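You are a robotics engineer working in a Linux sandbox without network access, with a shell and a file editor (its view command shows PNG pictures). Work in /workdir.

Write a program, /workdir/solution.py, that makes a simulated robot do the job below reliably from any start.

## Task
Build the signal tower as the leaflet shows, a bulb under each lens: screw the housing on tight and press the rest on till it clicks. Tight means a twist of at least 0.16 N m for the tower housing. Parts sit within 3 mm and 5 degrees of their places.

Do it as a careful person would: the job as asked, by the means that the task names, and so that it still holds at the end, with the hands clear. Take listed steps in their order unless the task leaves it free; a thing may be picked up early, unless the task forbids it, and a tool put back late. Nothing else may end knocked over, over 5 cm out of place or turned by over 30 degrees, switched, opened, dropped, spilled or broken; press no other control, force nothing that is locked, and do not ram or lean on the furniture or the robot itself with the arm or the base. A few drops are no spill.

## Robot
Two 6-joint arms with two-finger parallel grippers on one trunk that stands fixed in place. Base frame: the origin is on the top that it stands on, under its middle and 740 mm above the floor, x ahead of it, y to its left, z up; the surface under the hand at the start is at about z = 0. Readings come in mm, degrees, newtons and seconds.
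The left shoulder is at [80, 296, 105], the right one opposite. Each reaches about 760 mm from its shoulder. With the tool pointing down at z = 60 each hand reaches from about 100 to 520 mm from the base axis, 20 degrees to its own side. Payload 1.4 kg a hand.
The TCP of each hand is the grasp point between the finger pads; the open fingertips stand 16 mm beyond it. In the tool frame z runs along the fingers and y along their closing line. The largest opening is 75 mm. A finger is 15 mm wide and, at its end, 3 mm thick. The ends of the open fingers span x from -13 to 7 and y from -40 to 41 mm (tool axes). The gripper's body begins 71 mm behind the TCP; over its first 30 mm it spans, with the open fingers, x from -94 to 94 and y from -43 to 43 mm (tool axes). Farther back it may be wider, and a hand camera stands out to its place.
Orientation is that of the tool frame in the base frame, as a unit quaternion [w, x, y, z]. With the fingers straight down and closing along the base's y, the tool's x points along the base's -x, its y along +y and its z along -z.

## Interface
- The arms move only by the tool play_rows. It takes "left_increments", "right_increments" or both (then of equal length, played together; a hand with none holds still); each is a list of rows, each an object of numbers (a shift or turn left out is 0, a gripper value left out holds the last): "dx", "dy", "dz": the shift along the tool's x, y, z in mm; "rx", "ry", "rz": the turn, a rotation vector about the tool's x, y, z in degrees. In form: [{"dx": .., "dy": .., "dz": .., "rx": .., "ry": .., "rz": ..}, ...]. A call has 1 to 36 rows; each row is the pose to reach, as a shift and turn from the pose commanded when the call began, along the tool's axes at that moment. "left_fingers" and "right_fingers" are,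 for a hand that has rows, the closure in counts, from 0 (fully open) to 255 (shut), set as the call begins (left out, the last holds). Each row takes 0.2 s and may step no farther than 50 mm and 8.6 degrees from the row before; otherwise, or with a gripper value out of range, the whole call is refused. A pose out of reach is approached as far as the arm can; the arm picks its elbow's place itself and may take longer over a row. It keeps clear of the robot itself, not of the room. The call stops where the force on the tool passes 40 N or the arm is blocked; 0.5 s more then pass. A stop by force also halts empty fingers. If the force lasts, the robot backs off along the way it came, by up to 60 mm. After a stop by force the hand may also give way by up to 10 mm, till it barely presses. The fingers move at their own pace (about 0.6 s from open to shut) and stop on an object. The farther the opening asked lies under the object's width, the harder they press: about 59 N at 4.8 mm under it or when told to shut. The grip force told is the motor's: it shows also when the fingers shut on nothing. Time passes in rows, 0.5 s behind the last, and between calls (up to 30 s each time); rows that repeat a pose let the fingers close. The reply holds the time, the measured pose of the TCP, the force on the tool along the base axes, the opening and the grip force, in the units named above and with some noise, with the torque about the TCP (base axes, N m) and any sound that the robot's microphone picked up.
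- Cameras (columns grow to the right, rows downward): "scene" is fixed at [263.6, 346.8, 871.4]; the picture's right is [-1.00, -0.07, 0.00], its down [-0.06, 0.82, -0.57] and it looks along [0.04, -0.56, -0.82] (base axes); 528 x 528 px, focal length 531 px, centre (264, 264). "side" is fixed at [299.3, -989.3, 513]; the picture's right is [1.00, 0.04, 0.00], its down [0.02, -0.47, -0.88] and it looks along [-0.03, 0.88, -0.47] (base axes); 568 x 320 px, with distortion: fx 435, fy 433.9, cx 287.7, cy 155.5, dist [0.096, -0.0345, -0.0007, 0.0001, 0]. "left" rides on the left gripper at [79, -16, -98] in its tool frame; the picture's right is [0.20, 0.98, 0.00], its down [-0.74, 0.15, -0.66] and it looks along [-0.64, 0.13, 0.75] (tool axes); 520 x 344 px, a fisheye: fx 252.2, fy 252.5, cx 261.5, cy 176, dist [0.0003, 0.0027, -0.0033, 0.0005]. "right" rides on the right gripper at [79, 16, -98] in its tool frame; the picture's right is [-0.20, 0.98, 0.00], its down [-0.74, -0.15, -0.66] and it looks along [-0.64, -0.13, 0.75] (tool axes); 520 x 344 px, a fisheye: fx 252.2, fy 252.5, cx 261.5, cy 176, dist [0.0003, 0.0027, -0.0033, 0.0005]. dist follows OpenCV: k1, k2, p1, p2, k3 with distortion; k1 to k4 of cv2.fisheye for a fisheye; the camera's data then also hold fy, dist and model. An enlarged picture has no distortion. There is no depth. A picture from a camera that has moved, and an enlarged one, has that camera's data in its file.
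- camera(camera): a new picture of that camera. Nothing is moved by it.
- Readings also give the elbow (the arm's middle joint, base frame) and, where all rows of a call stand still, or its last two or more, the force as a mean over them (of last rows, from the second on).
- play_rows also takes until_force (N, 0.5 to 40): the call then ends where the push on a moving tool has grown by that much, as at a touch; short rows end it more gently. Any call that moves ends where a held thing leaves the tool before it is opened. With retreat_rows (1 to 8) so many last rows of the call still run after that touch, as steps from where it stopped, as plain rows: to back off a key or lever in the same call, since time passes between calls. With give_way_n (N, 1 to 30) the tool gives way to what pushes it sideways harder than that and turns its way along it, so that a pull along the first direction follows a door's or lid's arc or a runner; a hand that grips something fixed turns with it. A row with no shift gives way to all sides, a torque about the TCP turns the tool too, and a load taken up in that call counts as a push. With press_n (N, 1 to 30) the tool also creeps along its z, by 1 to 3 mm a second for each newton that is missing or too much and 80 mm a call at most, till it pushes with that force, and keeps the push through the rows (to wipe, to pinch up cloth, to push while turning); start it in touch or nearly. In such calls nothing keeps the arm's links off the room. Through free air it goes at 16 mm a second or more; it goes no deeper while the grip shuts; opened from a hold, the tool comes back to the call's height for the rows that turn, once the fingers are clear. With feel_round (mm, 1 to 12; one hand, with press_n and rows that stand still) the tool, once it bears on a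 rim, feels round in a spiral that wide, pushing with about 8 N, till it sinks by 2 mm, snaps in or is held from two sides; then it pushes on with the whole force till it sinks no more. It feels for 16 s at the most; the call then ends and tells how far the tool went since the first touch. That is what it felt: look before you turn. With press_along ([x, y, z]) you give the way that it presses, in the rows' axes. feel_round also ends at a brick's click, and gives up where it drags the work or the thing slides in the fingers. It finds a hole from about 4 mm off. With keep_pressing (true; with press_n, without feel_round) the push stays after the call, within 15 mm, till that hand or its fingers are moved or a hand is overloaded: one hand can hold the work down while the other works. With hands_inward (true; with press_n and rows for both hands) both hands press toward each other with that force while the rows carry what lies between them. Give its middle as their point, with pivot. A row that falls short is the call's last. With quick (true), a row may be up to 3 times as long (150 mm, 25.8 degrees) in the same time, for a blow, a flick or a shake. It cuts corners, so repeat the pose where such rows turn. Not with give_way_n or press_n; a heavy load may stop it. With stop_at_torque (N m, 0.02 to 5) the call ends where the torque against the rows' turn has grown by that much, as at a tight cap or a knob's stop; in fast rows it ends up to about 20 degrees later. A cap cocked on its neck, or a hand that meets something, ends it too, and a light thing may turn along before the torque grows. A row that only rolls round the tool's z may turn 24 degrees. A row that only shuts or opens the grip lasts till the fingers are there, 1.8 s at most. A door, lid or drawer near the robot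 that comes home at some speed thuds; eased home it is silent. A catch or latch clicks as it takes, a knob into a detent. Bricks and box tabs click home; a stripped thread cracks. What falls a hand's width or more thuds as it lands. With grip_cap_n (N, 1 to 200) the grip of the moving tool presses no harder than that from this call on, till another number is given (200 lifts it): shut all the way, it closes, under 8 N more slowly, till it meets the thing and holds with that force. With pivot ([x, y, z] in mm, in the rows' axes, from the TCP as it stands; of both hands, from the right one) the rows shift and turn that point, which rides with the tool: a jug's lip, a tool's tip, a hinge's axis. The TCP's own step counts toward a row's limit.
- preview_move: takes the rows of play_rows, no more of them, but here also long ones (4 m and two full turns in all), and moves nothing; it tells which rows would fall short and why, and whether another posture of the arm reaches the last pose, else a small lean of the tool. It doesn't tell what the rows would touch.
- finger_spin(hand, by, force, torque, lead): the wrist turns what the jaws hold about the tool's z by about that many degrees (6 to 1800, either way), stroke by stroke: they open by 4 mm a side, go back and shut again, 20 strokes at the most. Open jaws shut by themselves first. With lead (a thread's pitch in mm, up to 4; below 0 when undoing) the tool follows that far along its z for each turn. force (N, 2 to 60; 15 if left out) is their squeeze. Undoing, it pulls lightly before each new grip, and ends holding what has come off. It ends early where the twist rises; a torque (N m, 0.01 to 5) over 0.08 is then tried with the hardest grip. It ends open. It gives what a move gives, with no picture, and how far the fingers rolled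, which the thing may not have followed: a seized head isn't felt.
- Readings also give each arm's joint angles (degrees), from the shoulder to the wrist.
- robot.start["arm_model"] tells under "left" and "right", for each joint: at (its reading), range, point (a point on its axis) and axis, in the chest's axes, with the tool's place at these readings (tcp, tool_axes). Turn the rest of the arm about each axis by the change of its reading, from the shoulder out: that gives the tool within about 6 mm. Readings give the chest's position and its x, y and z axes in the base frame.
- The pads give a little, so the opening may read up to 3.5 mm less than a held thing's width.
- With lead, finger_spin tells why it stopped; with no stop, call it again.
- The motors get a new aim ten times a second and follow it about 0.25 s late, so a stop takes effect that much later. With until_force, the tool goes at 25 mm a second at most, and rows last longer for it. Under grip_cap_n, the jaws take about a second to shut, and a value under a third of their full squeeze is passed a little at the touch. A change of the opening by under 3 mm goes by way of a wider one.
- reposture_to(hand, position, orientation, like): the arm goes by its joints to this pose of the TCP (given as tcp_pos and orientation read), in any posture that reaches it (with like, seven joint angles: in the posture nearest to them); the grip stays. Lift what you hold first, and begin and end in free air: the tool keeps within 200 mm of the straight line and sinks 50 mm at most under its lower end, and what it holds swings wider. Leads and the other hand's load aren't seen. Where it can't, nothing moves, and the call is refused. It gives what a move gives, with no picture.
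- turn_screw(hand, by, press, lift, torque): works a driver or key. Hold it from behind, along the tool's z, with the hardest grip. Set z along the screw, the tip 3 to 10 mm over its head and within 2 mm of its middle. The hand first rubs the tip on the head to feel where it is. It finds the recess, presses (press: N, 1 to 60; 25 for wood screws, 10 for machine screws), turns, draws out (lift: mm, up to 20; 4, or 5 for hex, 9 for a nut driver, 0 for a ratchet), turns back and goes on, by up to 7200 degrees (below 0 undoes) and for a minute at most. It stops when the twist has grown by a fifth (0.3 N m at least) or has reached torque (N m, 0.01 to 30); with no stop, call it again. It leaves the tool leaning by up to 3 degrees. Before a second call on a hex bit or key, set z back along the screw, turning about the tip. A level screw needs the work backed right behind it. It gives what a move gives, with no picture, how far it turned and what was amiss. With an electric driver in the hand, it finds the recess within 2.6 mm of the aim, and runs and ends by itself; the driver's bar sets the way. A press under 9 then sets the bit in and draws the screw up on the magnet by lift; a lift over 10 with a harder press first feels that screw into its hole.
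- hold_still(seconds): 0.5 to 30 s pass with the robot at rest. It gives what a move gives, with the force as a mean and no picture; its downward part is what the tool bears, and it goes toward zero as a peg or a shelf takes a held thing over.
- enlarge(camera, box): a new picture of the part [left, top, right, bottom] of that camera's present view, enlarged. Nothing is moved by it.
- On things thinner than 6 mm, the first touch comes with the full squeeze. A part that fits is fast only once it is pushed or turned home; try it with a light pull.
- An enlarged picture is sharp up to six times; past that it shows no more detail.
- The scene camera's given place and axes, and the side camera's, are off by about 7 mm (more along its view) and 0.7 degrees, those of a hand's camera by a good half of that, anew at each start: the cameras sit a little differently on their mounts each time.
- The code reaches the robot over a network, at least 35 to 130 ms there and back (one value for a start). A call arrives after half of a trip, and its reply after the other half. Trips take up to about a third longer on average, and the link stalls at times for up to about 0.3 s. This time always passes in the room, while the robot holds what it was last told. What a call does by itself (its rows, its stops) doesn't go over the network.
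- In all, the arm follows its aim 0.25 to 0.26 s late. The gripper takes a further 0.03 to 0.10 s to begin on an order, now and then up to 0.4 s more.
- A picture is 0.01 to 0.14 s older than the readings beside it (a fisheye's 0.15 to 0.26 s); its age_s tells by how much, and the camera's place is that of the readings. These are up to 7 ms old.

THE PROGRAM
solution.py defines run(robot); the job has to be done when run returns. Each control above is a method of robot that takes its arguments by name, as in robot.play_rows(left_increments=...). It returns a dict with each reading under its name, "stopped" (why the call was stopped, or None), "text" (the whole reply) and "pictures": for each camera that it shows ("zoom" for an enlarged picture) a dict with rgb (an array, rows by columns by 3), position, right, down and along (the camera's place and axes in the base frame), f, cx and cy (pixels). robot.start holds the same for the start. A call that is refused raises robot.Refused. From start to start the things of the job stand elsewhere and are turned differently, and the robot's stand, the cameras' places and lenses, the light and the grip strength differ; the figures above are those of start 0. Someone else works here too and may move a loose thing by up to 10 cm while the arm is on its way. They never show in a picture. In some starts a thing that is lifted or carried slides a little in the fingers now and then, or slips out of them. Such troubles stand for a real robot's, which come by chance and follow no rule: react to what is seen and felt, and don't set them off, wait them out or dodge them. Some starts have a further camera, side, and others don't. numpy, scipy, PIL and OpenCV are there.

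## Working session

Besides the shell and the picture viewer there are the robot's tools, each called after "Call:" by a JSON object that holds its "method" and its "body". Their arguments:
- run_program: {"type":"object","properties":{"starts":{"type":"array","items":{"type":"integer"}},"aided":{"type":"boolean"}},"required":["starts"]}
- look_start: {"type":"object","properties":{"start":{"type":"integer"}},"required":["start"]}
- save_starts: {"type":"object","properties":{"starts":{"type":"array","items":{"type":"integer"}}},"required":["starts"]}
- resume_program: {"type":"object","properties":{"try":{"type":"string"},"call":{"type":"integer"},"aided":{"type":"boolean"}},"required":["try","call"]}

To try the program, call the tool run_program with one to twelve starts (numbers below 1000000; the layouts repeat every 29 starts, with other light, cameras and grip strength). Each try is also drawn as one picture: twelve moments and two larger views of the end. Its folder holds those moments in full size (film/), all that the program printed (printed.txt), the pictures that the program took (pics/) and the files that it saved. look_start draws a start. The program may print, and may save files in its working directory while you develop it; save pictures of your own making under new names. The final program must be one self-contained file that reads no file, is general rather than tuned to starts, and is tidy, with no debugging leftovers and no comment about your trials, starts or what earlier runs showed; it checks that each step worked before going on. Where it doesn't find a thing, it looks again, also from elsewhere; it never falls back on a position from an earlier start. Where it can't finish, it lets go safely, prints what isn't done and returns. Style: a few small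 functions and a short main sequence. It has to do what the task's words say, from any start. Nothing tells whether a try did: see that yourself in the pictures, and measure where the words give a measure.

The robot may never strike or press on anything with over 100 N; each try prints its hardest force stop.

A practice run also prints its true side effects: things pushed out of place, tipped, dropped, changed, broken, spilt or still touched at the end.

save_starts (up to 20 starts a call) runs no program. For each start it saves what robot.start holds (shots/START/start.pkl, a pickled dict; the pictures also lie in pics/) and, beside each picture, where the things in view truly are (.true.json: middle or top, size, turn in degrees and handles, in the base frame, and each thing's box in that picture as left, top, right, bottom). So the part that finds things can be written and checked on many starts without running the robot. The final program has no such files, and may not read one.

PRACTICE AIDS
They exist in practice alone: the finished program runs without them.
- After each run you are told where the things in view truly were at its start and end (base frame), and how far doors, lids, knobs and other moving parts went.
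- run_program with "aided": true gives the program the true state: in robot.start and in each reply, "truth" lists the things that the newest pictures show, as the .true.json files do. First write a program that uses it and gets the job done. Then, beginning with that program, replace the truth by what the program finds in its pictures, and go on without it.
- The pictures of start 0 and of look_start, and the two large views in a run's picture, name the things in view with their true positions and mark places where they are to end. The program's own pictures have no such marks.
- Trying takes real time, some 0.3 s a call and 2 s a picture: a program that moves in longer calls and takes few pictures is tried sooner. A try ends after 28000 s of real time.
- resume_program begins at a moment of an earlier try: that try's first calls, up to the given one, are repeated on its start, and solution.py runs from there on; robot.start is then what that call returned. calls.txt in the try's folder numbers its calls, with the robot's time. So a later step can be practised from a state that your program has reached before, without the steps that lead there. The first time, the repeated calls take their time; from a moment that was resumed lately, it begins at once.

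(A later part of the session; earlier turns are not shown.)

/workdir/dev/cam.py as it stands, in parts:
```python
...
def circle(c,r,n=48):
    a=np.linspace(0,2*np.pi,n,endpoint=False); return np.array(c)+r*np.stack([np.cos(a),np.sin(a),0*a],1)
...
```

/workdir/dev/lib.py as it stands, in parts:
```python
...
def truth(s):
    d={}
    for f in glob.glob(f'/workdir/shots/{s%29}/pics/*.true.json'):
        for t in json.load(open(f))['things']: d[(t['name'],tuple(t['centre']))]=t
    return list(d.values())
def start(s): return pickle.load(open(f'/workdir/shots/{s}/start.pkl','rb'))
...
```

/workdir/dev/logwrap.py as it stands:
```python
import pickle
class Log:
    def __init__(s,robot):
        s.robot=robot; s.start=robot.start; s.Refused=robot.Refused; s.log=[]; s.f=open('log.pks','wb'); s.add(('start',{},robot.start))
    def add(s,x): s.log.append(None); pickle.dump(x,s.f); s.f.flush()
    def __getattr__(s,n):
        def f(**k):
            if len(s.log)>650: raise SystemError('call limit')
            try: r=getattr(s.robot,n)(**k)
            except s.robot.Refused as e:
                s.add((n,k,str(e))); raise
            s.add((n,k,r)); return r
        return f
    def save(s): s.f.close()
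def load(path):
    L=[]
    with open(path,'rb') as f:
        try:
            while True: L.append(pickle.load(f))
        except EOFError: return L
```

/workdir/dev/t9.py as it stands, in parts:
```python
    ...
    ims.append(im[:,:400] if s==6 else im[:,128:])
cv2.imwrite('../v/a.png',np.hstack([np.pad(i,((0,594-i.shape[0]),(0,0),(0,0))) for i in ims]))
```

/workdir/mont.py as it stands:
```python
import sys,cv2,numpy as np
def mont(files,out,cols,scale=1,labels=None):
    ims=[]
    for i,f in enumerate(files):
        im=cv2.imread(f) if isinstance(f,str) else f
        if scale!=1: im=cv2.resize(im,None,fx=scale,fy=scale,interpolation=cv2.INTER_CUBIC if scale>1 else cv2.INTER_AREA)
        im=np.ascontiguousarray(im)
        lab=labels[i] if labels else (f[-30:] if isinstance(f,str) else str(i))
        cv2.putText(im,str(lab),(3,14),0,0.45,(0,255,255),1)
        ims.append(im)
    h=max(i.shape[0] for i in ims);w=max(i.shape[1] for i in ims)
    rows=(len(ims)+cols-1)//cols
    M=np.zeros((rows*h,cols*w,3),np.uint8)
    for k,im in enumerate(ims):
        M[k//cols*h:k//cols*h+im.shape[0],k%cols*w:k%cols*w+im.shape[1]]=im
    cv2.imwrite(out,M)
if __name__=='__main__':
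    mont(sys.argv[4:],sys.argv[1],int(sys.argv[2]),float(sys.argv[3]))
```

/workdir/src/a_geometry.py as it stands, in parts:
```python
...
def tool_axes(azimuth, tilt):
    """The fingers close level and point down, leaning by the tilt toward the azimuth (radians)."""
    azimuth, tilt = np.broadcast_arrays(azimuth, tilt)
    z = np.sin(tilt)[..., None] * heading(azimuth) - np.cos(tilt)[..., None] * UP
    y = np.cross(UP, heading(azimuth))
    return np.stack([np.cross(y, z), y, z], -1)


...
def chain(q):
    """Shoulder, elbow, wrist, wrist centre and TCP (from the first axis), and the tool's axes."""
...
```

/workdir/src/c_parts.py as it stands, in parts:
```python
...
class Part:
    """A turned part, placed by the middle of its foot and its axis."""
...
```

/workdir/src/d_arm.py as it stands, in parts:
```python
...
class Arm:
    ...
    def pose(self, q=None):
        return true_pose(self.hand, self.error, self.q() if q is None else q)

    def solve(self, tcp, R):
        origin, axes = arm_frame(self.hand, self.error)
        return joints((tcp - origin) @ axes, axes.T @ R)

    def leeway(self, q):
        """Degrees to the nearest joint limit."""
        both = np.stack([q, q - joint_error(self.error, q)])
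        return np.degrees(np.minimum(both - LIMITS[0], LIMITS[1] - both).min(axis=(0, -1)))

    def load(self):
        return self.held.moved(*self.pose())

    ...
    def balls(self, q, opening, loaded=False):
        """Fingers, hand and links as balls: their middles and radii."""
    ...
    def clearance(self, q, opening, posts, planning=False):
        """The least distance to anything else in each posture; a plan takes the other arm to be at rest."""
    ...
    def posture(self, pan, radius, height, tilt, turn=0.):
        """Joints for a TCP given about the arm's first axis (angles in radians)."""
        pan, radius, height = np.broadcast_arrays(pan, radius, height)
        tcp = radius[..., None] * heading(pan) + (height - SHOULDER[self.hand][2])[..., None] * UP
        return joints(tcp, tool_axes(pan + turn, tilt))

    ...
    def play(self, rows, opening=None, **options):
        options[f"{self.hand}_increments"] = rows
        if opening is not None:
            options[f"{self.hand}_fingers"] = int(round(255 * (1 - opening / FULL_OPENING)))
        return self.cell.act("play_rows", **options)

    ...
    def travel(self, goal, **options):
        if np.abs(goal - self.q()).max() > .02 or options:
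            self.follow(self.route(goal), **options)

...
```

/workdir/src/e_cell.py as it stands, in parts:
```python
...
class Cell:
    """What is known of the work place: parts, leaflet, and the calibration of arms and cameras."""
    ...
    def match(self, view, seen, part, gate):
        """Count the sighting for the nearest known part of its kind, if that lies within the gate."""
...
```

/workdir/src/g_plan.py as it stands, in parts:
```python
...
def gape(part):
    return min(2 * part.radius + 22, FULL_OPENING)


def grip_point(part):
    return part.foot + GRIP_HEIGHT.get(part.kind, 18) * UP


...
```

```bash
cd /workdir; cat runs/022_start6/solution.py; head -c 2500 runs/022_start6/printed.txt; echo; cat dev/t39.py; ls -la runs/021_start1 runs/022_start6
```

```text
import sys; sys.path.insert(0,'/workdir/dev')
from devrun import *
def run(robot):
    cell=Cell(robot); arm=cell.arms[0]; arm.travel(arm.rest)
    rs=np.random.RandomState(1); out=[]
    while len(out)<420:
        near=len(out)<260
        pan=rs.uniform(-1.6,1.6) if near else rs.uniform(-1.9,-1.1)
        foot=SHOULDER['left']*[1,1,0]+heading(pan)*(rs.uniform(60,150) if near else rs.uniform(170,600))
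        R=tool_axes(pan+rs.uniform(-2,2),rs.choice(TILTS)); q=arm.solve(foot+18*UP-R@TIP,R)
        if arm.leeway(q)<=0: continue
        c=arm.clearance(q,72,[])
        if c<-15 or (not near and c>9 and rs.rand()<.97): continue
        rows=arm.rows(np.array([arm.solve(foot+18*UP-R@TIP+h*UP,R) for h in (90,0)]))
        try: r=robot.preview_move(left_increments=rows); t=r['text'] if isinstance(r,dict) else str(r)
        except robot.Refused as e: t='REF '+str(e)
        out.append((q,c,t))
        if len(out)<4: print(r)
    pickle.dump(out,open('prev.pkl','wb'))
{'stopped': None, 'text': "left hand would fall short: row 2 (row 2: the arm would meet the robot's body; short by 20.0 mm and 0.0 degrees; another posture of the arm reaches the last pose)", 'left hand would fall short': "row 2 (row 2: the arm would meet the robot's body; short by 20.0 mm and 0.0 degrees; another posture of the arm reaches the last pose)", 'truth': [{'name': 'tower housing', 'centre': [157.0, -150.0, 21.0], 'size': [50.0, 50.0, 41.0], 'yaw': -45.0, 'tilt': 0, 'foot_top_z': [0.0, 41.0]}, {'name': 'led bulb', 'centre': [203.0, 362.0, 13.0], 'size': [17.0, 17.0, 26.0], 'yaw': 99.0, 'tilt': 0, 'foot_top_z': [0.0, 26.0]}, {'name': 'lens', 'centre': [445.0, -137.0, 21.0], 'size': [50.0, 50.0, 41.0], 'yaw': -104.0, 'tilt': 0, 'foot_top_z': [0.0, 41.0]}, {'name': 'led bulb', 'centre': [335.0, 416.0, 13.0], 'size': [17.0, 17.0, 26.0], 'yaw': 118.0, 'tilt': 0, 'foot_top_z': [0.0, 26.0]}, {'name': 'lens', 'centre': [340.0, 85.0, 21.0], 'size': [50.0, 50.0, 41.0], 'yaw': 3.0, 'tilt': 0, 'foot_top_z': [0.0, 41.0]}, {'name': 'led bulb', 'centre': [346.0, 237.0, 13.0], 'size': [17.0, 17.0, 26.0], 'yaw': -111.0, 'tilt': 0, 'foot_top_z': [0.0, 26.0]}, {'name': 'lens', 'centre': [250.0, 65.0, 21.0], 'size': [50.0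, 50.0, 41.0], 'yaw': -10.0, 'tilt': 0, 'foot_top_z': [0.0, 41.0]}, {'name': 'led bulb', 'centre': [133.0, 467.0, 13.0], 'size': [17.0, 17.0, 26.0], 'yaw': 50.0, 'tilt': 0, 'foot_top_z': [0.0, 26.0]}, {'name': 'lens', 'centre': [375.0, 164.0, 21.0], 'size': [50.0, 50.0, 41.0], 'yaw': -165.0, 'tilt': 0, 'foot_top_z': [0.0, 41.0]}, {'name': 'buzzer', 'centre': [153.0, 239.0, 16.0], 'size': [50.0, 50.0, 31.0], 'yaw': 175.0, 'tilt': 0, 'foot_top_z': [0.0, 31.0]}, {'name': 'tower cap', 'centre': [433.0, 530.0, 10.0], 'size': [50.0, 50.0, 19.0], 'yaw': -5.0, 'tilt': 0, 'foot_top_z': [0.0, 19.0]}, {'name': 'leaflet', 'centre': [579.0, 168.0, 133.0], 'size': [420.0, 193.0, 265.0], 'yaw': -90.0, 'tilt': 0, 'foot_top_z': [0.0, 265.0]}], 'pictures': {}}
{'stopped': None, 'text': 'left hand would fall short: row 1, 2 (row 1: joint 4 at its end (1 is at the shoulder); short by 29.0 mm and 23.0 degrees; no clear posture reaches the last pose from here)', 'left hand would fall short': 'row 1, 2 (row 1: joint 4 at its end (1 is at the shoulder); short by 29.0 mm and 23.0 degrees; no clear posture reaches the last pose from here)', 'truth': [{'name': 'tower housing', 'centre': [157.0, -150.0, 21.0], 'size': [50.0, 50.0, 41.0], 'yaw': -45.0, 'tilt': 0, 'foot_top_z':
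from lib import *
O=pickle.load(open('../runs/022_start6/prev.pkl','rb'))
class Rb: start=start(6)
cell=Cell(Rb); arm=cell.arms[0]
for name,S,at in (('near',O[:260],SHOULDER['left']),('stand',O[260:],np.zeros(3))):
    D=[(q,c,'short' in t) for q,c,t in S if c>2.5 and ('every' in t or t.startswith("left hand would fall short: row 2 (row 2: the arm would meet the robot"))]
    q=np.array([d[0] for d in D]); y=np.array([d[2] for d in D]); print(name,len(y),y.sum())
    pts,R=chain(q); tcp=pts[-1]+SHOULDER['left']; res=[]
    for x in range(-100,101,10):
        for z in range(-170,20,10):
            for cx in range(-40,41,10):
                p=tcp+R@np.array([x,0,z]); r=np.linalg.norm((p-at)[:,:2]-[cx,0],axis=1)
                th=np.sort(r); err=[((r<t)!=y).sum() for t in th]; res.append((min(err),x,z,cx,round(th[np.argmin(err)])))
    print(sorted(res)[:6])
    if name=='near':
        print([(round(a),round(b)) for a,b in zip(np.degrees(q[~y,2]),np.degrees(q[~y,5])) if a>131])
        print('fail',np.percentile(np.degrees(q[y,2]),[0,10,50]))
runs/021_start1:
total 780
drwxr-xr-x  4 agent agent   4096 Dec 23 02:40 .
drwxr-xr-x 46 agent agent   4096 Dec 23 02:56 ..
-rw-r--r--  1 agent agent    354 Jan  1  1970 calls.txt
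drwxr-xr-x  2 agent agent   4096 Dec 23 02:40 film
-rw-r--r--  1 agent agent 766887 Jan  1  1970 film.png
drwxr-xr-x  2 agent agent   4096 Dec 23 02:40 pics
-rw-r--r--  1 agent agent   1111 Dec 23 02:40 printed.txt
-rw-r--r--  1 agent agent    255 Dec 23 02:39 solution.py

runs/022_start6:
total 868
drwxr-xr-x  4 agent agent   4096 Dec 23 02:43 .
drwxr-xr-x 46 agent agent   4096 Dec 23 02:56 ..
-rw-r--r--  1 agent agent   9888 Jan  1  1970 calls.txt
drwxr-xr-x  2 agent agent   4096 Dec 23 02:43 film
-rw-r--r--  1 agent agent 735984 Jan  1  1970 film.png
drwxr-xr-x  2 agent agent   4096 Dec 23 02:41 pics
-rw-r--r--  1 agent agent 108528 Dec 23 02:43 prev.pkl
-rw-r--r--  1 agent agent   6131 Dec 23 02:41 printed.txt
-rw-r--r--  1 agent agent    980 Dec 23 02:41 solution.py
```

```bash
cd /workdir/dev; cat > t40.py <<'E'
from lib import *
import re
O=pickle.load(open('../runs/022_start6/prev.pkl','rb'))
class Rb: start=start(6)
cell=Cell(Rb); arm=cell.arms[0]
from collections import Counter
print(Counter(re.sub(r'[\d.]+ (mm|deg)','',t)[:110] for q,c,t in O).most_common(12))
B=[]
for k,(q,c,t) in enumerate(O):
    m=re.match(r"left hand would fall short: row 2 \(row 2: the arm would meet the robot's body; short by ([\d.]+) mm and 0",t)
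    if m:
        tcp,R=arm.pose(q); qb=arm.solve(tcp+float(m[1])*UP,R); mid,rad=arm.balls(qb,75)
        at=SHOULDER['left'] if k<260 else np.zeros(3)
        d=np.hypot(*(mid-at)[:,:2].T)-rad; d[-5:]=999; i=d.argmin()
        B.append(qb)
        if k<260: print(k,np.degrees(qb).round(),'short',m[1],'tcp r',round(np.hypot(*(tcp-at)[:2])),'ball',i,round(d[i]),(mid[i]-at*[1,1,0]).round())
E
python3 t40.py | head -70
```

```text
[("left hand would fall short: row 2 (row 2: the arm would meet the robot's body; short by  and rees; no clear po", 181), ('every row is in reach', 102), ("left hand would fall short: row 1, 2 (row 1: the arm would meet the robot's body; short by  and rees; no clear", 49), ('left hand would fall short: row 1, 2 (row 1: joint 4 at its end (1 is at the shoulder); short by  and rees; no', 46), ("left hand would fall short: row 1, 2 (row 1: the arm would meet the robot's body; short by  and rees; another ", 12), ("left hand would fall short: row 2 (row 2: the arm would meet the robot's body; short by  and rees; another pos", 7), ('left hand would fall short: row 1, 2 (row 1: joint 4 at its end (1 is at the shoulder); short by  and rees; an', 7), ('left hand would fall short: row 1, 2 (row 1: the arm would meet the other arm; short by  and rees; no clear po', 3), ('left hand would fall short: row 1 (row 1: joint 4 at its end (1 is at the shoulder); short by  and rees; anoth', 3), ('left hand would fall short: row 1, 2 (row 1: joint 6 at its end (1 is at the shoulder); short by  and rees; an', 2), ('left hand would fall short: row 1, 2 (row 1: joint 4, 6 at its end (1 is at the shoulder); short by  and rees;', 2), ('left hand would fall short: row 2 (row 2: the arm would meet the other arm; short by  and rees; no clear postu', 2)]
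0 [-31. -33. 131.  77.  28. -81.] short 20.0 tcp r 142 ball 29 -30 [  5.  -3. 307.]
2 [-16. -30. 123.  87.   0. -59.] short 51.0 tcp r 122 ball 29 -18 [ 17.  -5. 327.]
3 [-104.  -51.  131.   83.   23.  -52.] short 49.0 tcp r 112 ball 28 -20 [  4.  16. 302.]
4 [-29. -29. 128.  86. -21. 103.] short 24.0 tcp r 131 ball 30 -17 [-17.   9. 322.]
6 [-42. -53. 130.  86.  22. -51.] short 55.0 tcp r 104 ball 27 -21 [ 11. -10. 312.]
10 [-81. -47. 130.  82. -17.  47.] short 46.0 tcp r 112 ball 28 -34 [ -0.   2. 307.]
11 [ 59. -34. 126.  88.   0.  79.] short 45.0 tcp r 123 ball 29 -34 [  1.   2. 319.]
14 [-69. -38. 125.  88. -28.  80.] short 55.0 tcp r 129 ball 29 -26 [ -4.   9. 320.]
16 [ 94. -23. 121.  82.   0. -51.] short 44.0 tcp r 142 ball 30 -30 [ -0.   6. 336.]
17 [-14. -37. 119.  97.  22. -88.] short 78.0 tcp r 115 ball 29 -27 [ -8.   2. 335.]
18 [ 26. -36. 121.  95.   0.  84.] short 71.0 tcp r 119 ball 29 -30 [ -5.  -2. 330.]
19 [ 21. -42. 127.  84. -10.  42.] short 49.0 tcp r 109 ball 28 -22 [ 13.   5. 316.]
20 [ 66. -43. 124.  91. -27.  73.] short 68.0 tcp r 117 ball 28 -25 [  4.  10. 325.]
21 [-79. -56. 130.  75.  17. -27.] short 70.0 tcp r 137 ball 27 -30 [  1.  -6. 312.]
22 [ -4. -33. 125.  86.  -7.  69.] short 45.0 tcp r 126 ball 29 -29 [  7.  -0. 323.]
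26 [-52. -60. 129.  77.  27. -34.] short 87.0 tcp r 137 ball 27 -26 [ -6.   8. 314.]
28 [  5. -45. 131.  79. -24.  56.] short 42.0 tcp r 129 ball 28 -32 [  4.   0. 304.]
31 [-50. -58. 134.  75.  31. -43.] short 63.0 tcp r 140 ball 27 -34 [  1.  -1. 297.]
32 [  -4.  -31.  125.   92.   27. -104.] short 45.0 tcp r 127 ball 29 -19 [ 17.  -1. 323.]
35 [ 34. -50. 137.  78.  40. -68.] short 38.0 tcp r 135 ball 28 -26 [ -8.  -5. 285.]
36 [ 62. -36. 125.  86.   6. -46.] short 50.0 tcp r 111 ball 29 -31 [ -2.  -4. 321.]
37 [ 71. -32. 127.  77.   2. -14.] short 32.0 tcp r 120 ball 29 -27 [  3.   9. 317.]
38 [ 21. -37. 122.  93. -28.  87.] short 66.0 tcp r 123 ball 29 -29 [ -6.  -2. 327.]
40 [-78. -28. 125.  78.   6. -44.] short 35.0 tcp r 140 ball 30 -22 [ -3.  14. 328.]
47 [-36. -36. 123.  88.  14. -71.] short 55.0 tcp r 124 ball 29 -33 [ -3.   2. 325.]
49 [ 68. -42. 120.  93.  12. -52.] short 80.0 tcp r 100 ball 28 -27 [  3.   9. 337.]
52 [ 52. -48. 130.  80. -22.  48.] short 52.0 tcp r 124 ball 28 -30 [ -4.  -5. 307.]
55 [ 99. -27. 123.  84.  -0. -28.] short 43.0 tcp r 113 ball 30 -25 [  2. -11. 330.]
60 [ 39. -38. 127.  84.   3. -25.] short 45.0 tcp r 99 ball 29 -23 [-10.  -8. 316.]
61 [-20. -33. 129.  80. -22.  77.] short 29.0 tcp r 139 ball 29 -30 [  6.  -2. 314.]
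63 [-65. -34. 125.  85. -14.  75.] short 45.0 tcp r 129 ball 29 -33 [  1.  -3. 322.]
65 [103. -28. 123.  85.  -0. -58.] short 44.0 tcp r 129 ball 30 -22 [  3. -13. 329.]
66 [-52. -45. 120.  98.  27. -76.] short 87.0 tcp r 101 ball 28 -35 [ -1.   1. 336.]
67 [ 23. -49. 127.  93. -34.  72.] short 71.0 tcp r 110 ball 28 -23 [-12.  -5. 315.]
68 [-16. -36. 119.  98.  -8.  97.] short 76.0 tcp r 118 ball 29 -31 [ -5.   1. 335.]
69 [ 48. -46. 127.  79. -20.  43.] short 61.0 tcp r 134 ball 28 -35 [ -1.  -1. 314.]
71 [ 67. -36. 120.  98.  -8. 105.] short 70.0 tcp r 119 ball 29 -30 [ -2.  -5. 332.]
72 [-80. -56. 128.  98.  41. -74.] short 80.0 tcp r 104 ball 27 -35 [  0.  -1. 320.]
73 [ 44. -44. 122.  91. -20.  62.] short 74.0 tcp r 109 ball 28 -30 [  4.   4. 330.]
76 [-23. -47. 129.  86. -33.  70.] short 56.0 tcp r 124 ball 28 -35 [ -1.   1. 308.]
81 [-116.  -39.  130.   88.   42.  -88.] short 53.0 tcp r 135 ball 29 -22 [  6.  13. 309.]
82 [-70. -32. 124.  89. -15.  92.] short 45.0 tcp r 131 ball 29 -26 [  4. -10. 324.]
84 [ 30. -29. 126.  82.   0.  57.] short 32.0 tcp r 125 ball 30 -20 [-14.  -8. 324.]
86 [-37. -43. 129.  83.  26. -66.] short 48.0 tcp r 125 ball 28 -26 [  8.  -6. 311.]
87 [-58. -33. 125.  88.   0. -17.] short 46.0 tcp r 86 ball 29 -30 [  3.  -5. 321.]
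89 [-71. -29. 122.  86. -15.  87.] short 45.0 tcp r 145 ball 30 -19 [ -5.  16. 331.]
96 [ 52. -37. 124.  87.  14. -64.] short 55.0 tcp r 121 ball 29 -28 [ -5.  -6. 323.]
97 [-74. -35. 122.  91.  -8.  73.] short 60.0 tcp r 118 ball 29 -35 [ -0.   1. 328.]
100 [ 30. -33. 126.  82.  -6.  49.] short 40.0 tcp r 121 ball 29 -30 [  5.   3. 320.]
103 [-53. -46. 122.  92. -19.  57.] short 79.0 tcp r 103 ball 28 -33 [ -2.   3. 331.]
104 [ 65. -36. 126.  80.  12. -51.] short 44.0 tcp r 131 ball 29 -34 [ -1.  -2. 319.]
106 [ 94. -31. 123.  93. -21. 104.] short 48.0 tcp r 128 ball 29 -20 [ -1.  16. 327.]
107 [ 74. -44. 130.  78.  15. -40.] short 44.0 tcp r 125 ball 28 -29 [  2.   7. 308.]
110 [ -7. -33. 124.  86.   8. -75.] short 45.0 tcp r 128 ball 29 -28 [  8.  -1. 323.]
112 [-40. -46. 122.  93.  19. -58.] short 77.0 tcp r 101 ball 28 -32 [ -3.   3. 329.]
114 [ 40. -37. 124.  94.  35. -92.] short 65.0 tcp r 124 ball 29 -27 [ -7.  -6. 322.]
115 [-75. -25. 121.  84.  -0. -29.] short 46.0 tcp r 122 ball 30 -35 [ -0.   1. 334.]
118 [ 53. -32. 117.  95.  -0. -48.] short 82.0 tcp r 109 ball 29 -24 [  7.  10. 342.]
119 [ 14. -37. 118.  93.  -6.  50.] short 80.0 tcp r 107 ball 29 -28 [ -7.  -2. 336.]
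122 [-35. -51. 134.  78.  10. -27.] short 33.0 tcp r 109 ball 28 -21 [-12.   8. 293.]
124 [-86. -51. 134.  83.  40. -68.] short 51.0 tcp r 130 ball 28 -21 [ -1.  15. 292.]
126 [-15. -36. 121.  89.  -6.  47.] short 65.0 tcp r 112 ball 29 -33 [ -3.   1. 330.]
127 [-27. -52. 125.  93.  25. -60.] short 73.0 tcp r 96 ball 27 -21 [ 14.  -7. 329.]
128 [ 48. -35. 122.  89.   7. -60.] short 59.0 tcp r 118 ball 29 -36 [  0.   0. 328.]
130 [-41. -48. 134.  76.  11. -30.] short 32.0 tcp r 117 ball 28 -30 [ -5.   4. 295.]
134 [ 83. -25. 122.  83.  -0. -53.] short 43.0 tcp r 137 ball 30 -34 [ -0.  -2. 333.]
135 [-66. -36. 119.  95.  15. -81.] short 75.0 tcp r 117 ball 29 -30 [ -3.   6. 335.]
136 [-54. -45. 122.  91.  -9.  38.] short 76.0 tcp r 96 ball 28 -34 [  1.  -2. 332.]
139 [-80. -38. 130.  78.  20. -64.] short 31.0 tcp r 133 ball 29 -26 [ -2.  10. 309.]
```

```bash
cd /workdir/dev; cat > t41.py <<'E'
from lib import *
import re
O=pickle.load(open('../runs/022_start6/prev.pkl','rb'))
class Rb: start=start(6)
cell=Cell(Rb); arm=cell.arms[0]
B=[];OK=[]
for k,(q,c,t) in enumerate(O[:260]):
    m=re.match(r"left hand would fall short: row 2 \(row 2: the arm would meet the robot's body; short by ([\d.]+) mm and 0",t)
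    if m:
        tcp,R=arm.pose(q); B.append(arm.solve(tcp+float(m[1])*UP,R))
    elif 'every' in t: OK.append(q)
B=np.array(B);OK=np.array(OK); print(len(B),len(OK))
def frames(Q):
    Q=Q.copy(); Q[:,0]=0; return chain(Q)
import matplotlib; matplotlib.use('Agg'); import matplotlib.pyplot as plt
fig,ax=plt.subplots(2,3,figsize=(15,9)); ax=ax.ravel()
for Q,c in ((B,'r'),(OK,'g')):
    P,R=frames(Q); D=np.degrees(Q)
    ax[0].plot(P[4][:,0],P[4][:,2],c+'.'); ax[0].set_title('tcp x z')
    ax[1].plot(P[3][:,0],P[3][:,2],c+'.'); ax[1].set_title('centre x z')
    ax[2].plot(D[:,2],D[:,3],c+'.'); ax[2].set_title('bend wrist')
    ax[3].plot(D[:,2]+D[:,3],D[:,5],c+'.'); ax[3].set_title('bend+wrist roll')
    ax[4].plot(P[4][:,0],P[4][:,1],c+'.'); ax[4].set_title('tcp x y')
    ax[5].plot(D[:,1],D[:,2],c+'.'); ax[5].set_title('lean bend')
plt.savefig('../v/a.png',dpi=70)
E
python3 t41.py
```

```text
131 50Traceback (most recent call last):
  File "/workdir/dev/t41.py", line 15, in <module>
    import matplotlib; matplotlib.use('Agg'); import matplotlib.pyplot as plt
    ^^^^^^^^^^^^^^^^^
ModuleNotFoundError: No module named 'matplotlib'
```

View /workdir/v/a.png

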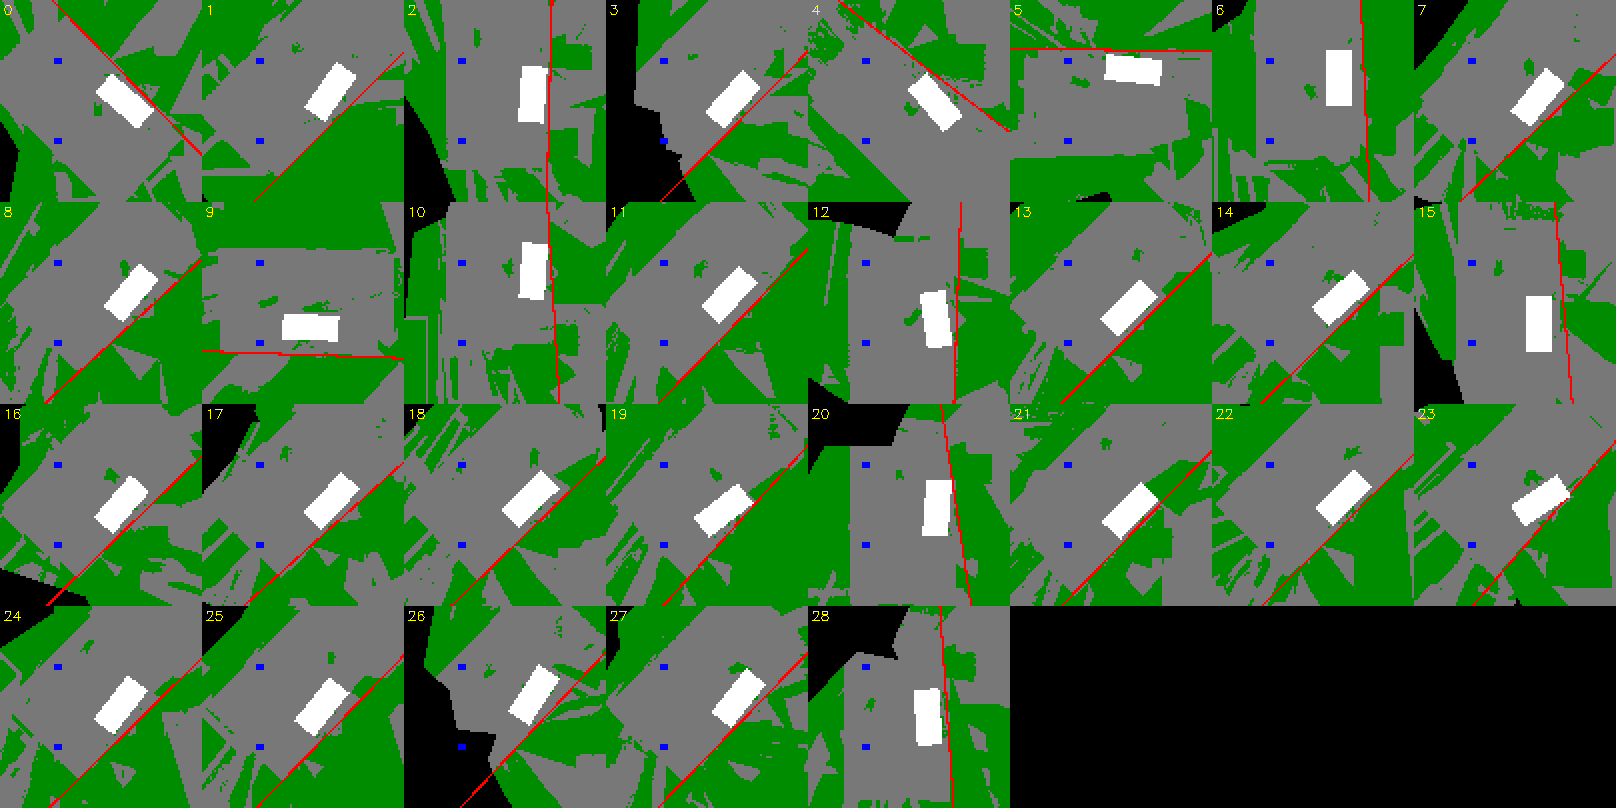

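```bash
cd /workdir/dev; cat >> lib.py <<'E'
def scatter(sets,title,size=420):
    im=np.full((size,size,3),255,np.uint8); A=np.vstack([np.c_[x,y] for x,y,c in sets]); lo,hi=A.min(0),A.max(0)
    for x,y,c in sets:
        for p in (np.c_[x,y]-lo)/(hi-lo+1e-9)*(size-60)+30: cv2.circle(im,(int(p[0]),size-int(p[1])),2,c,-1)
    cv2.putText(im,f'{title} x {lo[0]:.0f}..{hi[0]:.0f} y {lo[1]:.0f}..{hi[1]:.0f}',(4,14),0,.42,(0,0,0)); cv2.rectangle(im,(0,0),(size-1,size-1),(0,0,0)); return im
E
python3 - <<'E'
s=open('t41.py').read().split('import matplotlib')[0]
s+='''
F={'tcp x z':lambda P,D:(P[4][:,0],P[4][:,2]),'centre x z':lambda P,D:(P[3][:,0],P[3][:,2]),'bend wrist':lambda P,D:(D[:,2],D[:,3]),'b+w roll':lambda P,D:(D[:,2]+D[:,3],D[:,5]),'tcp x y':lambda P,D:(P[4][:,0],P[4][:,1]),'lean bend':lambda P,D:(D[:,1],D[:,2])}
ims=[scatter([(*f(frames(Q)[0],np.degrees(Q)),c) for Q,c in ((B,(0,0,255)),(OK,(0,160,0)))],k) for k,f in F.items()]
cv2.imwrite('../v/a.png',np.vstack([np.hstack(ims[:3]),np.hstack(ims[3:])]))
'''
open('t41.py','w').write(s)
E
python3 t41.py
```

```text
131 50
```

View /workdir/v/a.png

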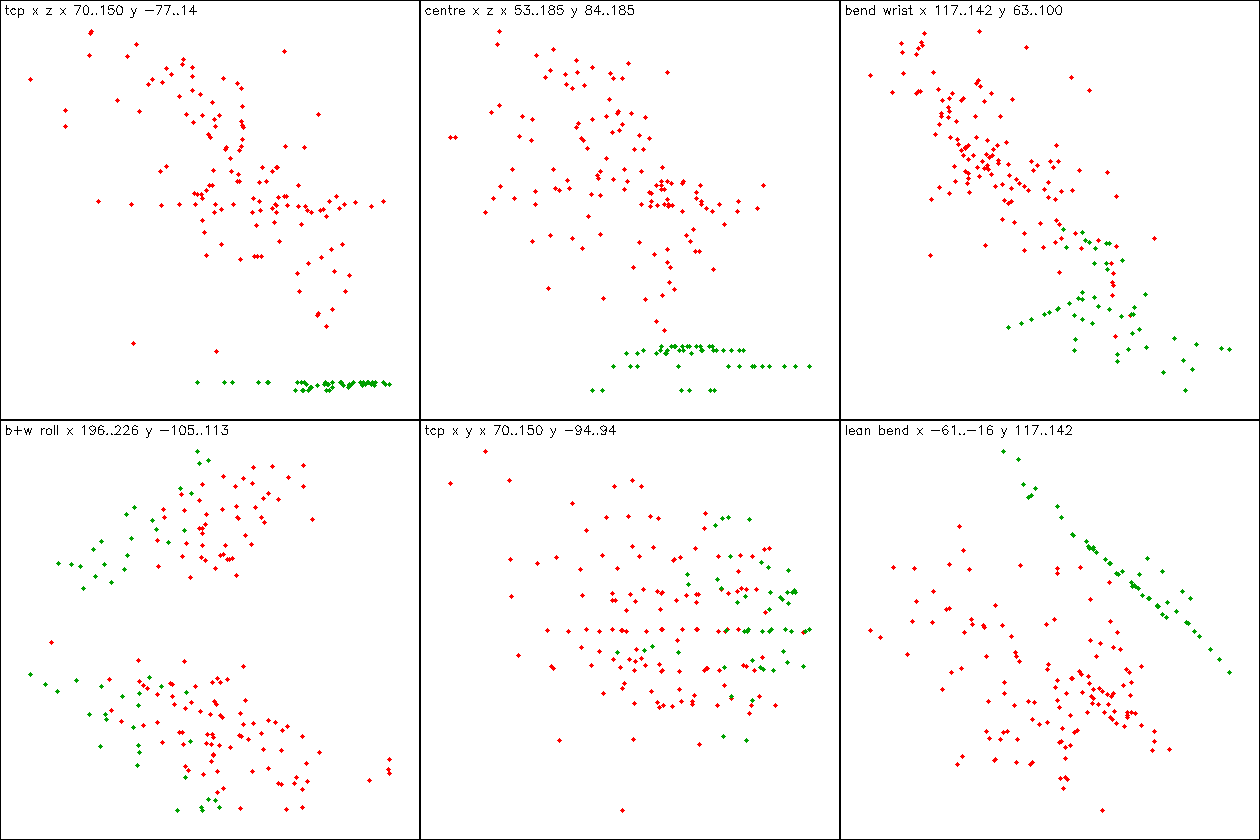

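```bash
cd /workdir/dev; cat > t42.py <<'E'
from lib import *
N=[]
for s in range(29):
    T=truth(s); out=[]
    for t in T:
        if t['name']=='leaflet': continue
        c=np.array(t['centre']); d=[np.hypot(*(c-at)[:2]) for at in SHOULDER.values()]
        if min(d)<150 or np.hypot(*c[:2])<130: out.append(f"{t['name'][-6:]}{c[:2].astype(int).tolist()} {min(d):.0f}/{max(d):.0f}/{np.hypot(*c[:2]):.0f}"); N.append((s,t['name'],c))
        if min(d)>640: out.append(f"FAR {t['name'][-6:]}{c[:2].astype(int).tolist()} {min(d):.0f}")
    print(s,len(T),' | '.join(out))
pickle.dump(N,open('near.pkl','wb'))
E
python3 t42.py
```

```text
0 12 lens[146, -224] 115/531/267
1 12 ousing[107, -19] 285/322/109
2 12 
3 12 buzzer[93, 42] 260/344/102
4 12 d bulb[196, -363] 150/677/413 | d bulb[169, -275] 112/585/323 | er cap[10, -123] 184/426/123
5 12 FAR lens[783, 27] 773 | er cap[34, -113] 189/414/118
6 12 buzzer[153, 239] 111/547/284
7 12 lens[101, -54] 249/356/115
8 12 ousing[182, 234] 139/548/296
9 12 ousing[52, 111] 189/411/123 | lens[31, -112] 190/413/116 | FAR d bulb[743, 165] 696 | FAR d bulb[698, 44] 687 | FAR er cap[768, -19] 762
10 12 ousing[154, 209] 131/518/260 | d bulb[192, 334] 136/648/385 | d bulb[149, 346] 100/652/377 | lens[120, -14] 292/320/121 | d bulb[121, 408] 124/711/426
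11 12 ousing[88, 56] 246/357/104
12 12 
13 12 ousing[138, 185] 139/491/231
14 12 
15 12 lens[205, -325] 147/642/384
16 12 ousing[104, 40] 264/343/111 | buzzer[156, 263] 103/571/306
17 12 
18 12 d bulb[197, 302] 137/617/361
19 12 
20 12 
21 12 ousing[149, 225] 116/532/270
22 12 
23 12 FAR d bulb[712, 419] 663
24 12 
25 12 lens[117, 180] 133/483/215
26 12 
27 12 lens[44, 119] 182/419/127
28 12 lens[105, 35] 269/338/111
```

View /workdir/runs/023_start10/film.png

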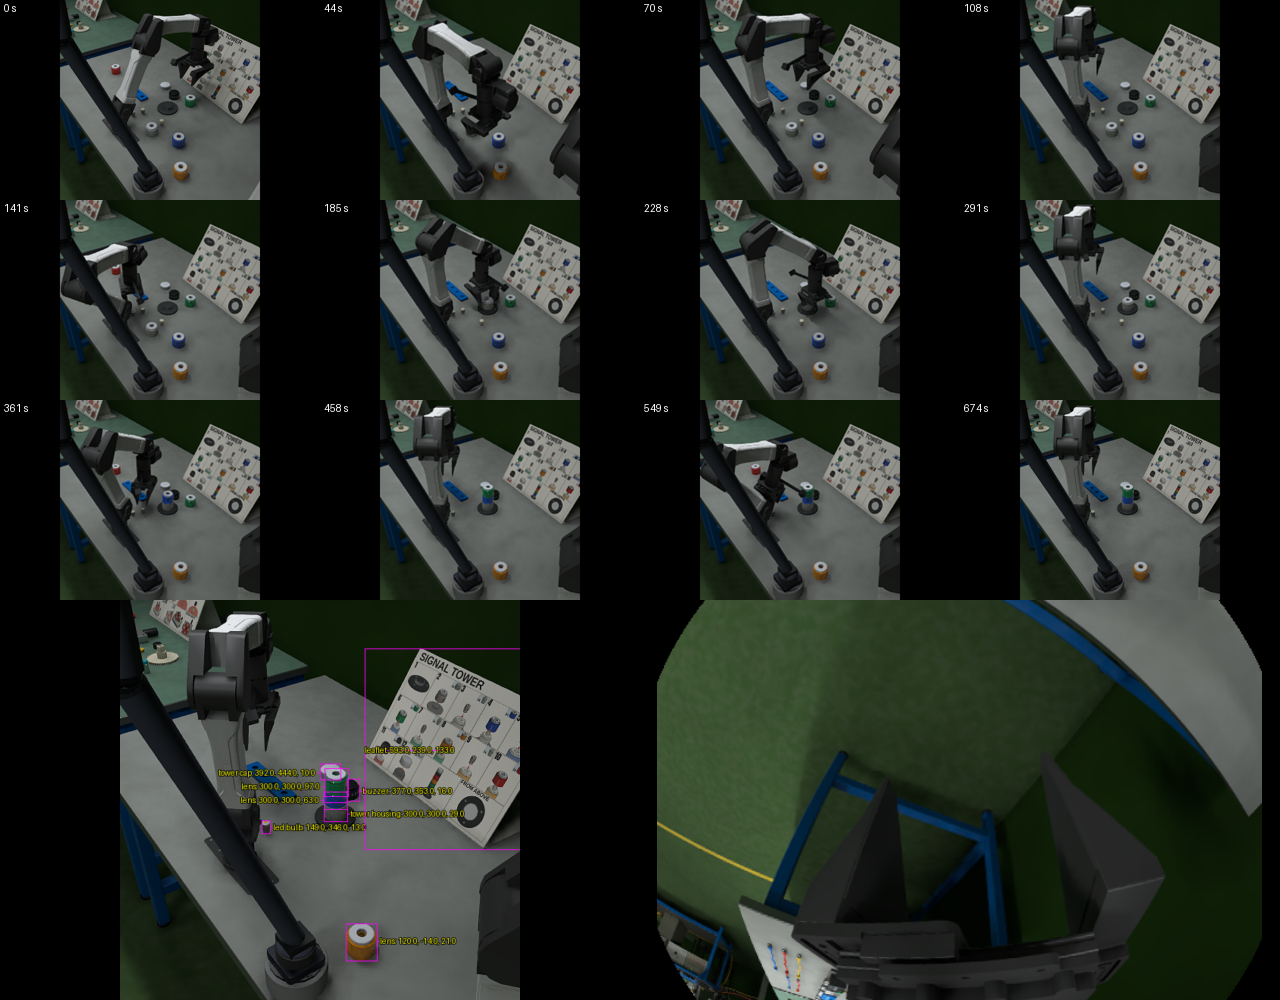

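```bash
cd /workdir; cat > solution.py <<'E'
import sys; sys.path.insert(0,'/workdir/dev')
from devrun import *
import re
def run(robot):
    cell=Cell(robot)
    for arm in cell.arms: arm.travel(arm.rest)
    P=[('bulb',149,346),('bulb',121,408),('bulb',169,275),('red',146,224),('buzzer',156,263),('housing',149,225),('cap',10,123),('buzzer',93,42),('red',31,112)]
    k=int(round(robot.start['left_tcp_pos'][0]*10+robot.start['left_tcp_pos'][1]*10))
    out=[]
    for kind,x,y in P:
        part=Part(kind,(x,y,0))
        for arm in cell.arms:
            arm.play([{}]*3,opening=gape(part))
        for arm in cell.arms:
            for tilt in np.radians([-20,-10,0,10,22,35,48]):
                for az in AZIMUTHS[::2]:
                    R=tool_axes(az,tilt); Q=arm.solve(grip_point(part)-R@TIP+np.array([90,60,45,30,15,0])[:,None]*UP,R)
                    if arm.leeway(Q[2:]).min()<=0: continue
                    if arm.leeway(Q[:2]).min()<=0: Q=Q[2:]
                    c=arm.clearance(Q,gape(part),[]).min()
                    mid=arm.posture(Q[0,0],250,220,.4)
                    rows=arm.rows(np.vstack([np.linspace(arm.q(),mid,10)[1:],np.linspace(mid,Q[0],12)[1:-1],Q]))
                    try: t=robot.preview_move(**{arm.hand+'_increments':rows})['text']
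                    except robot.Refused as e: t='REF '+str(e)
                    out.append((kind,x,y,arm.hand,tilt,az,Q[-1],c,len(rows),t))
    pickle.dump(out,open('prev.pkl','wb')); print(len(out))
E
```

```text
(no output)
```

Call:
{"method": "run_program", "body": {"starts": [2], "aided": true}}

```text
start 2: the program ran to its end; ended at 89 s after 978 calls; force stops 0; side effects: none; picture: runs/024_start2/film.png
truly, at the start (base frame, mm): tower housing middle [389.0, -217.0, 21.0], turned 51.0 degrees; led bulb middle [294.0, 9.0, 13.0], turned 64.0 degrees; lens middle [301.0, -148.0, 21.0], turned -161.0 degrees; led bulb middle [407.0, 133.0, 13.0], turned -80.0 degrees; lens middle [174.0, 452.0, 21.0], turned 77.0 degrees; led bulb middle [350.0, 374.0, 13.0], turned 67.0 degrees; lens middle [179.0, -169.0, 21.0], turned 53.0 degrees; led bulb middle [79.0, 150.0, 13.0], turned -73.0 degrees; lens middle [196.0, 132.0, 21.0], turned 90.0 degrees; buzzer middle [351.0, 224.0, 16.0], turned 129.0 degrees; tower cap middle [260.0, 445.0, 10.0], turned 12.0 degrees; leaflet middle [588.0, 49.0, 133.0], turned -94.0 degrees
truly, at the end (base frame, mm): tower housing middle [389.0, -217.0, 21.0], turned 51.0 degrees; led bulb middle [294.0, 9.0, 13.0], turned 64.0 degrees; lens middle [301.0, -148.0, 21.0], turned -161.0 degrees; led bulb middle [407.0, 133.0, 13.0], turned -80.0 degrees; lens middle [174.0, 452.0, 21.0], turned 77.0 degrees; led bulb middle [350.0, 374.0, 13.0], turned 67.0 degrees; lens middle [179.0, -169.0, 21.0], turned 53.0 degrees; led bulb middle [79.0, 150.0, 13.0], turned -73.0 degrees; lens middle [196.0, 132.0, 21.0], turned 90.0 degrees; buzzer middle [351.0, 224.0, 16.0], turned 129.0 degrees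; tower cap middle [260.0, 445.0, 10.0], turned 12.0 degrees; leaflet middle [588.0, 49.0, 133.0], turned -94.0 degrees
958
```

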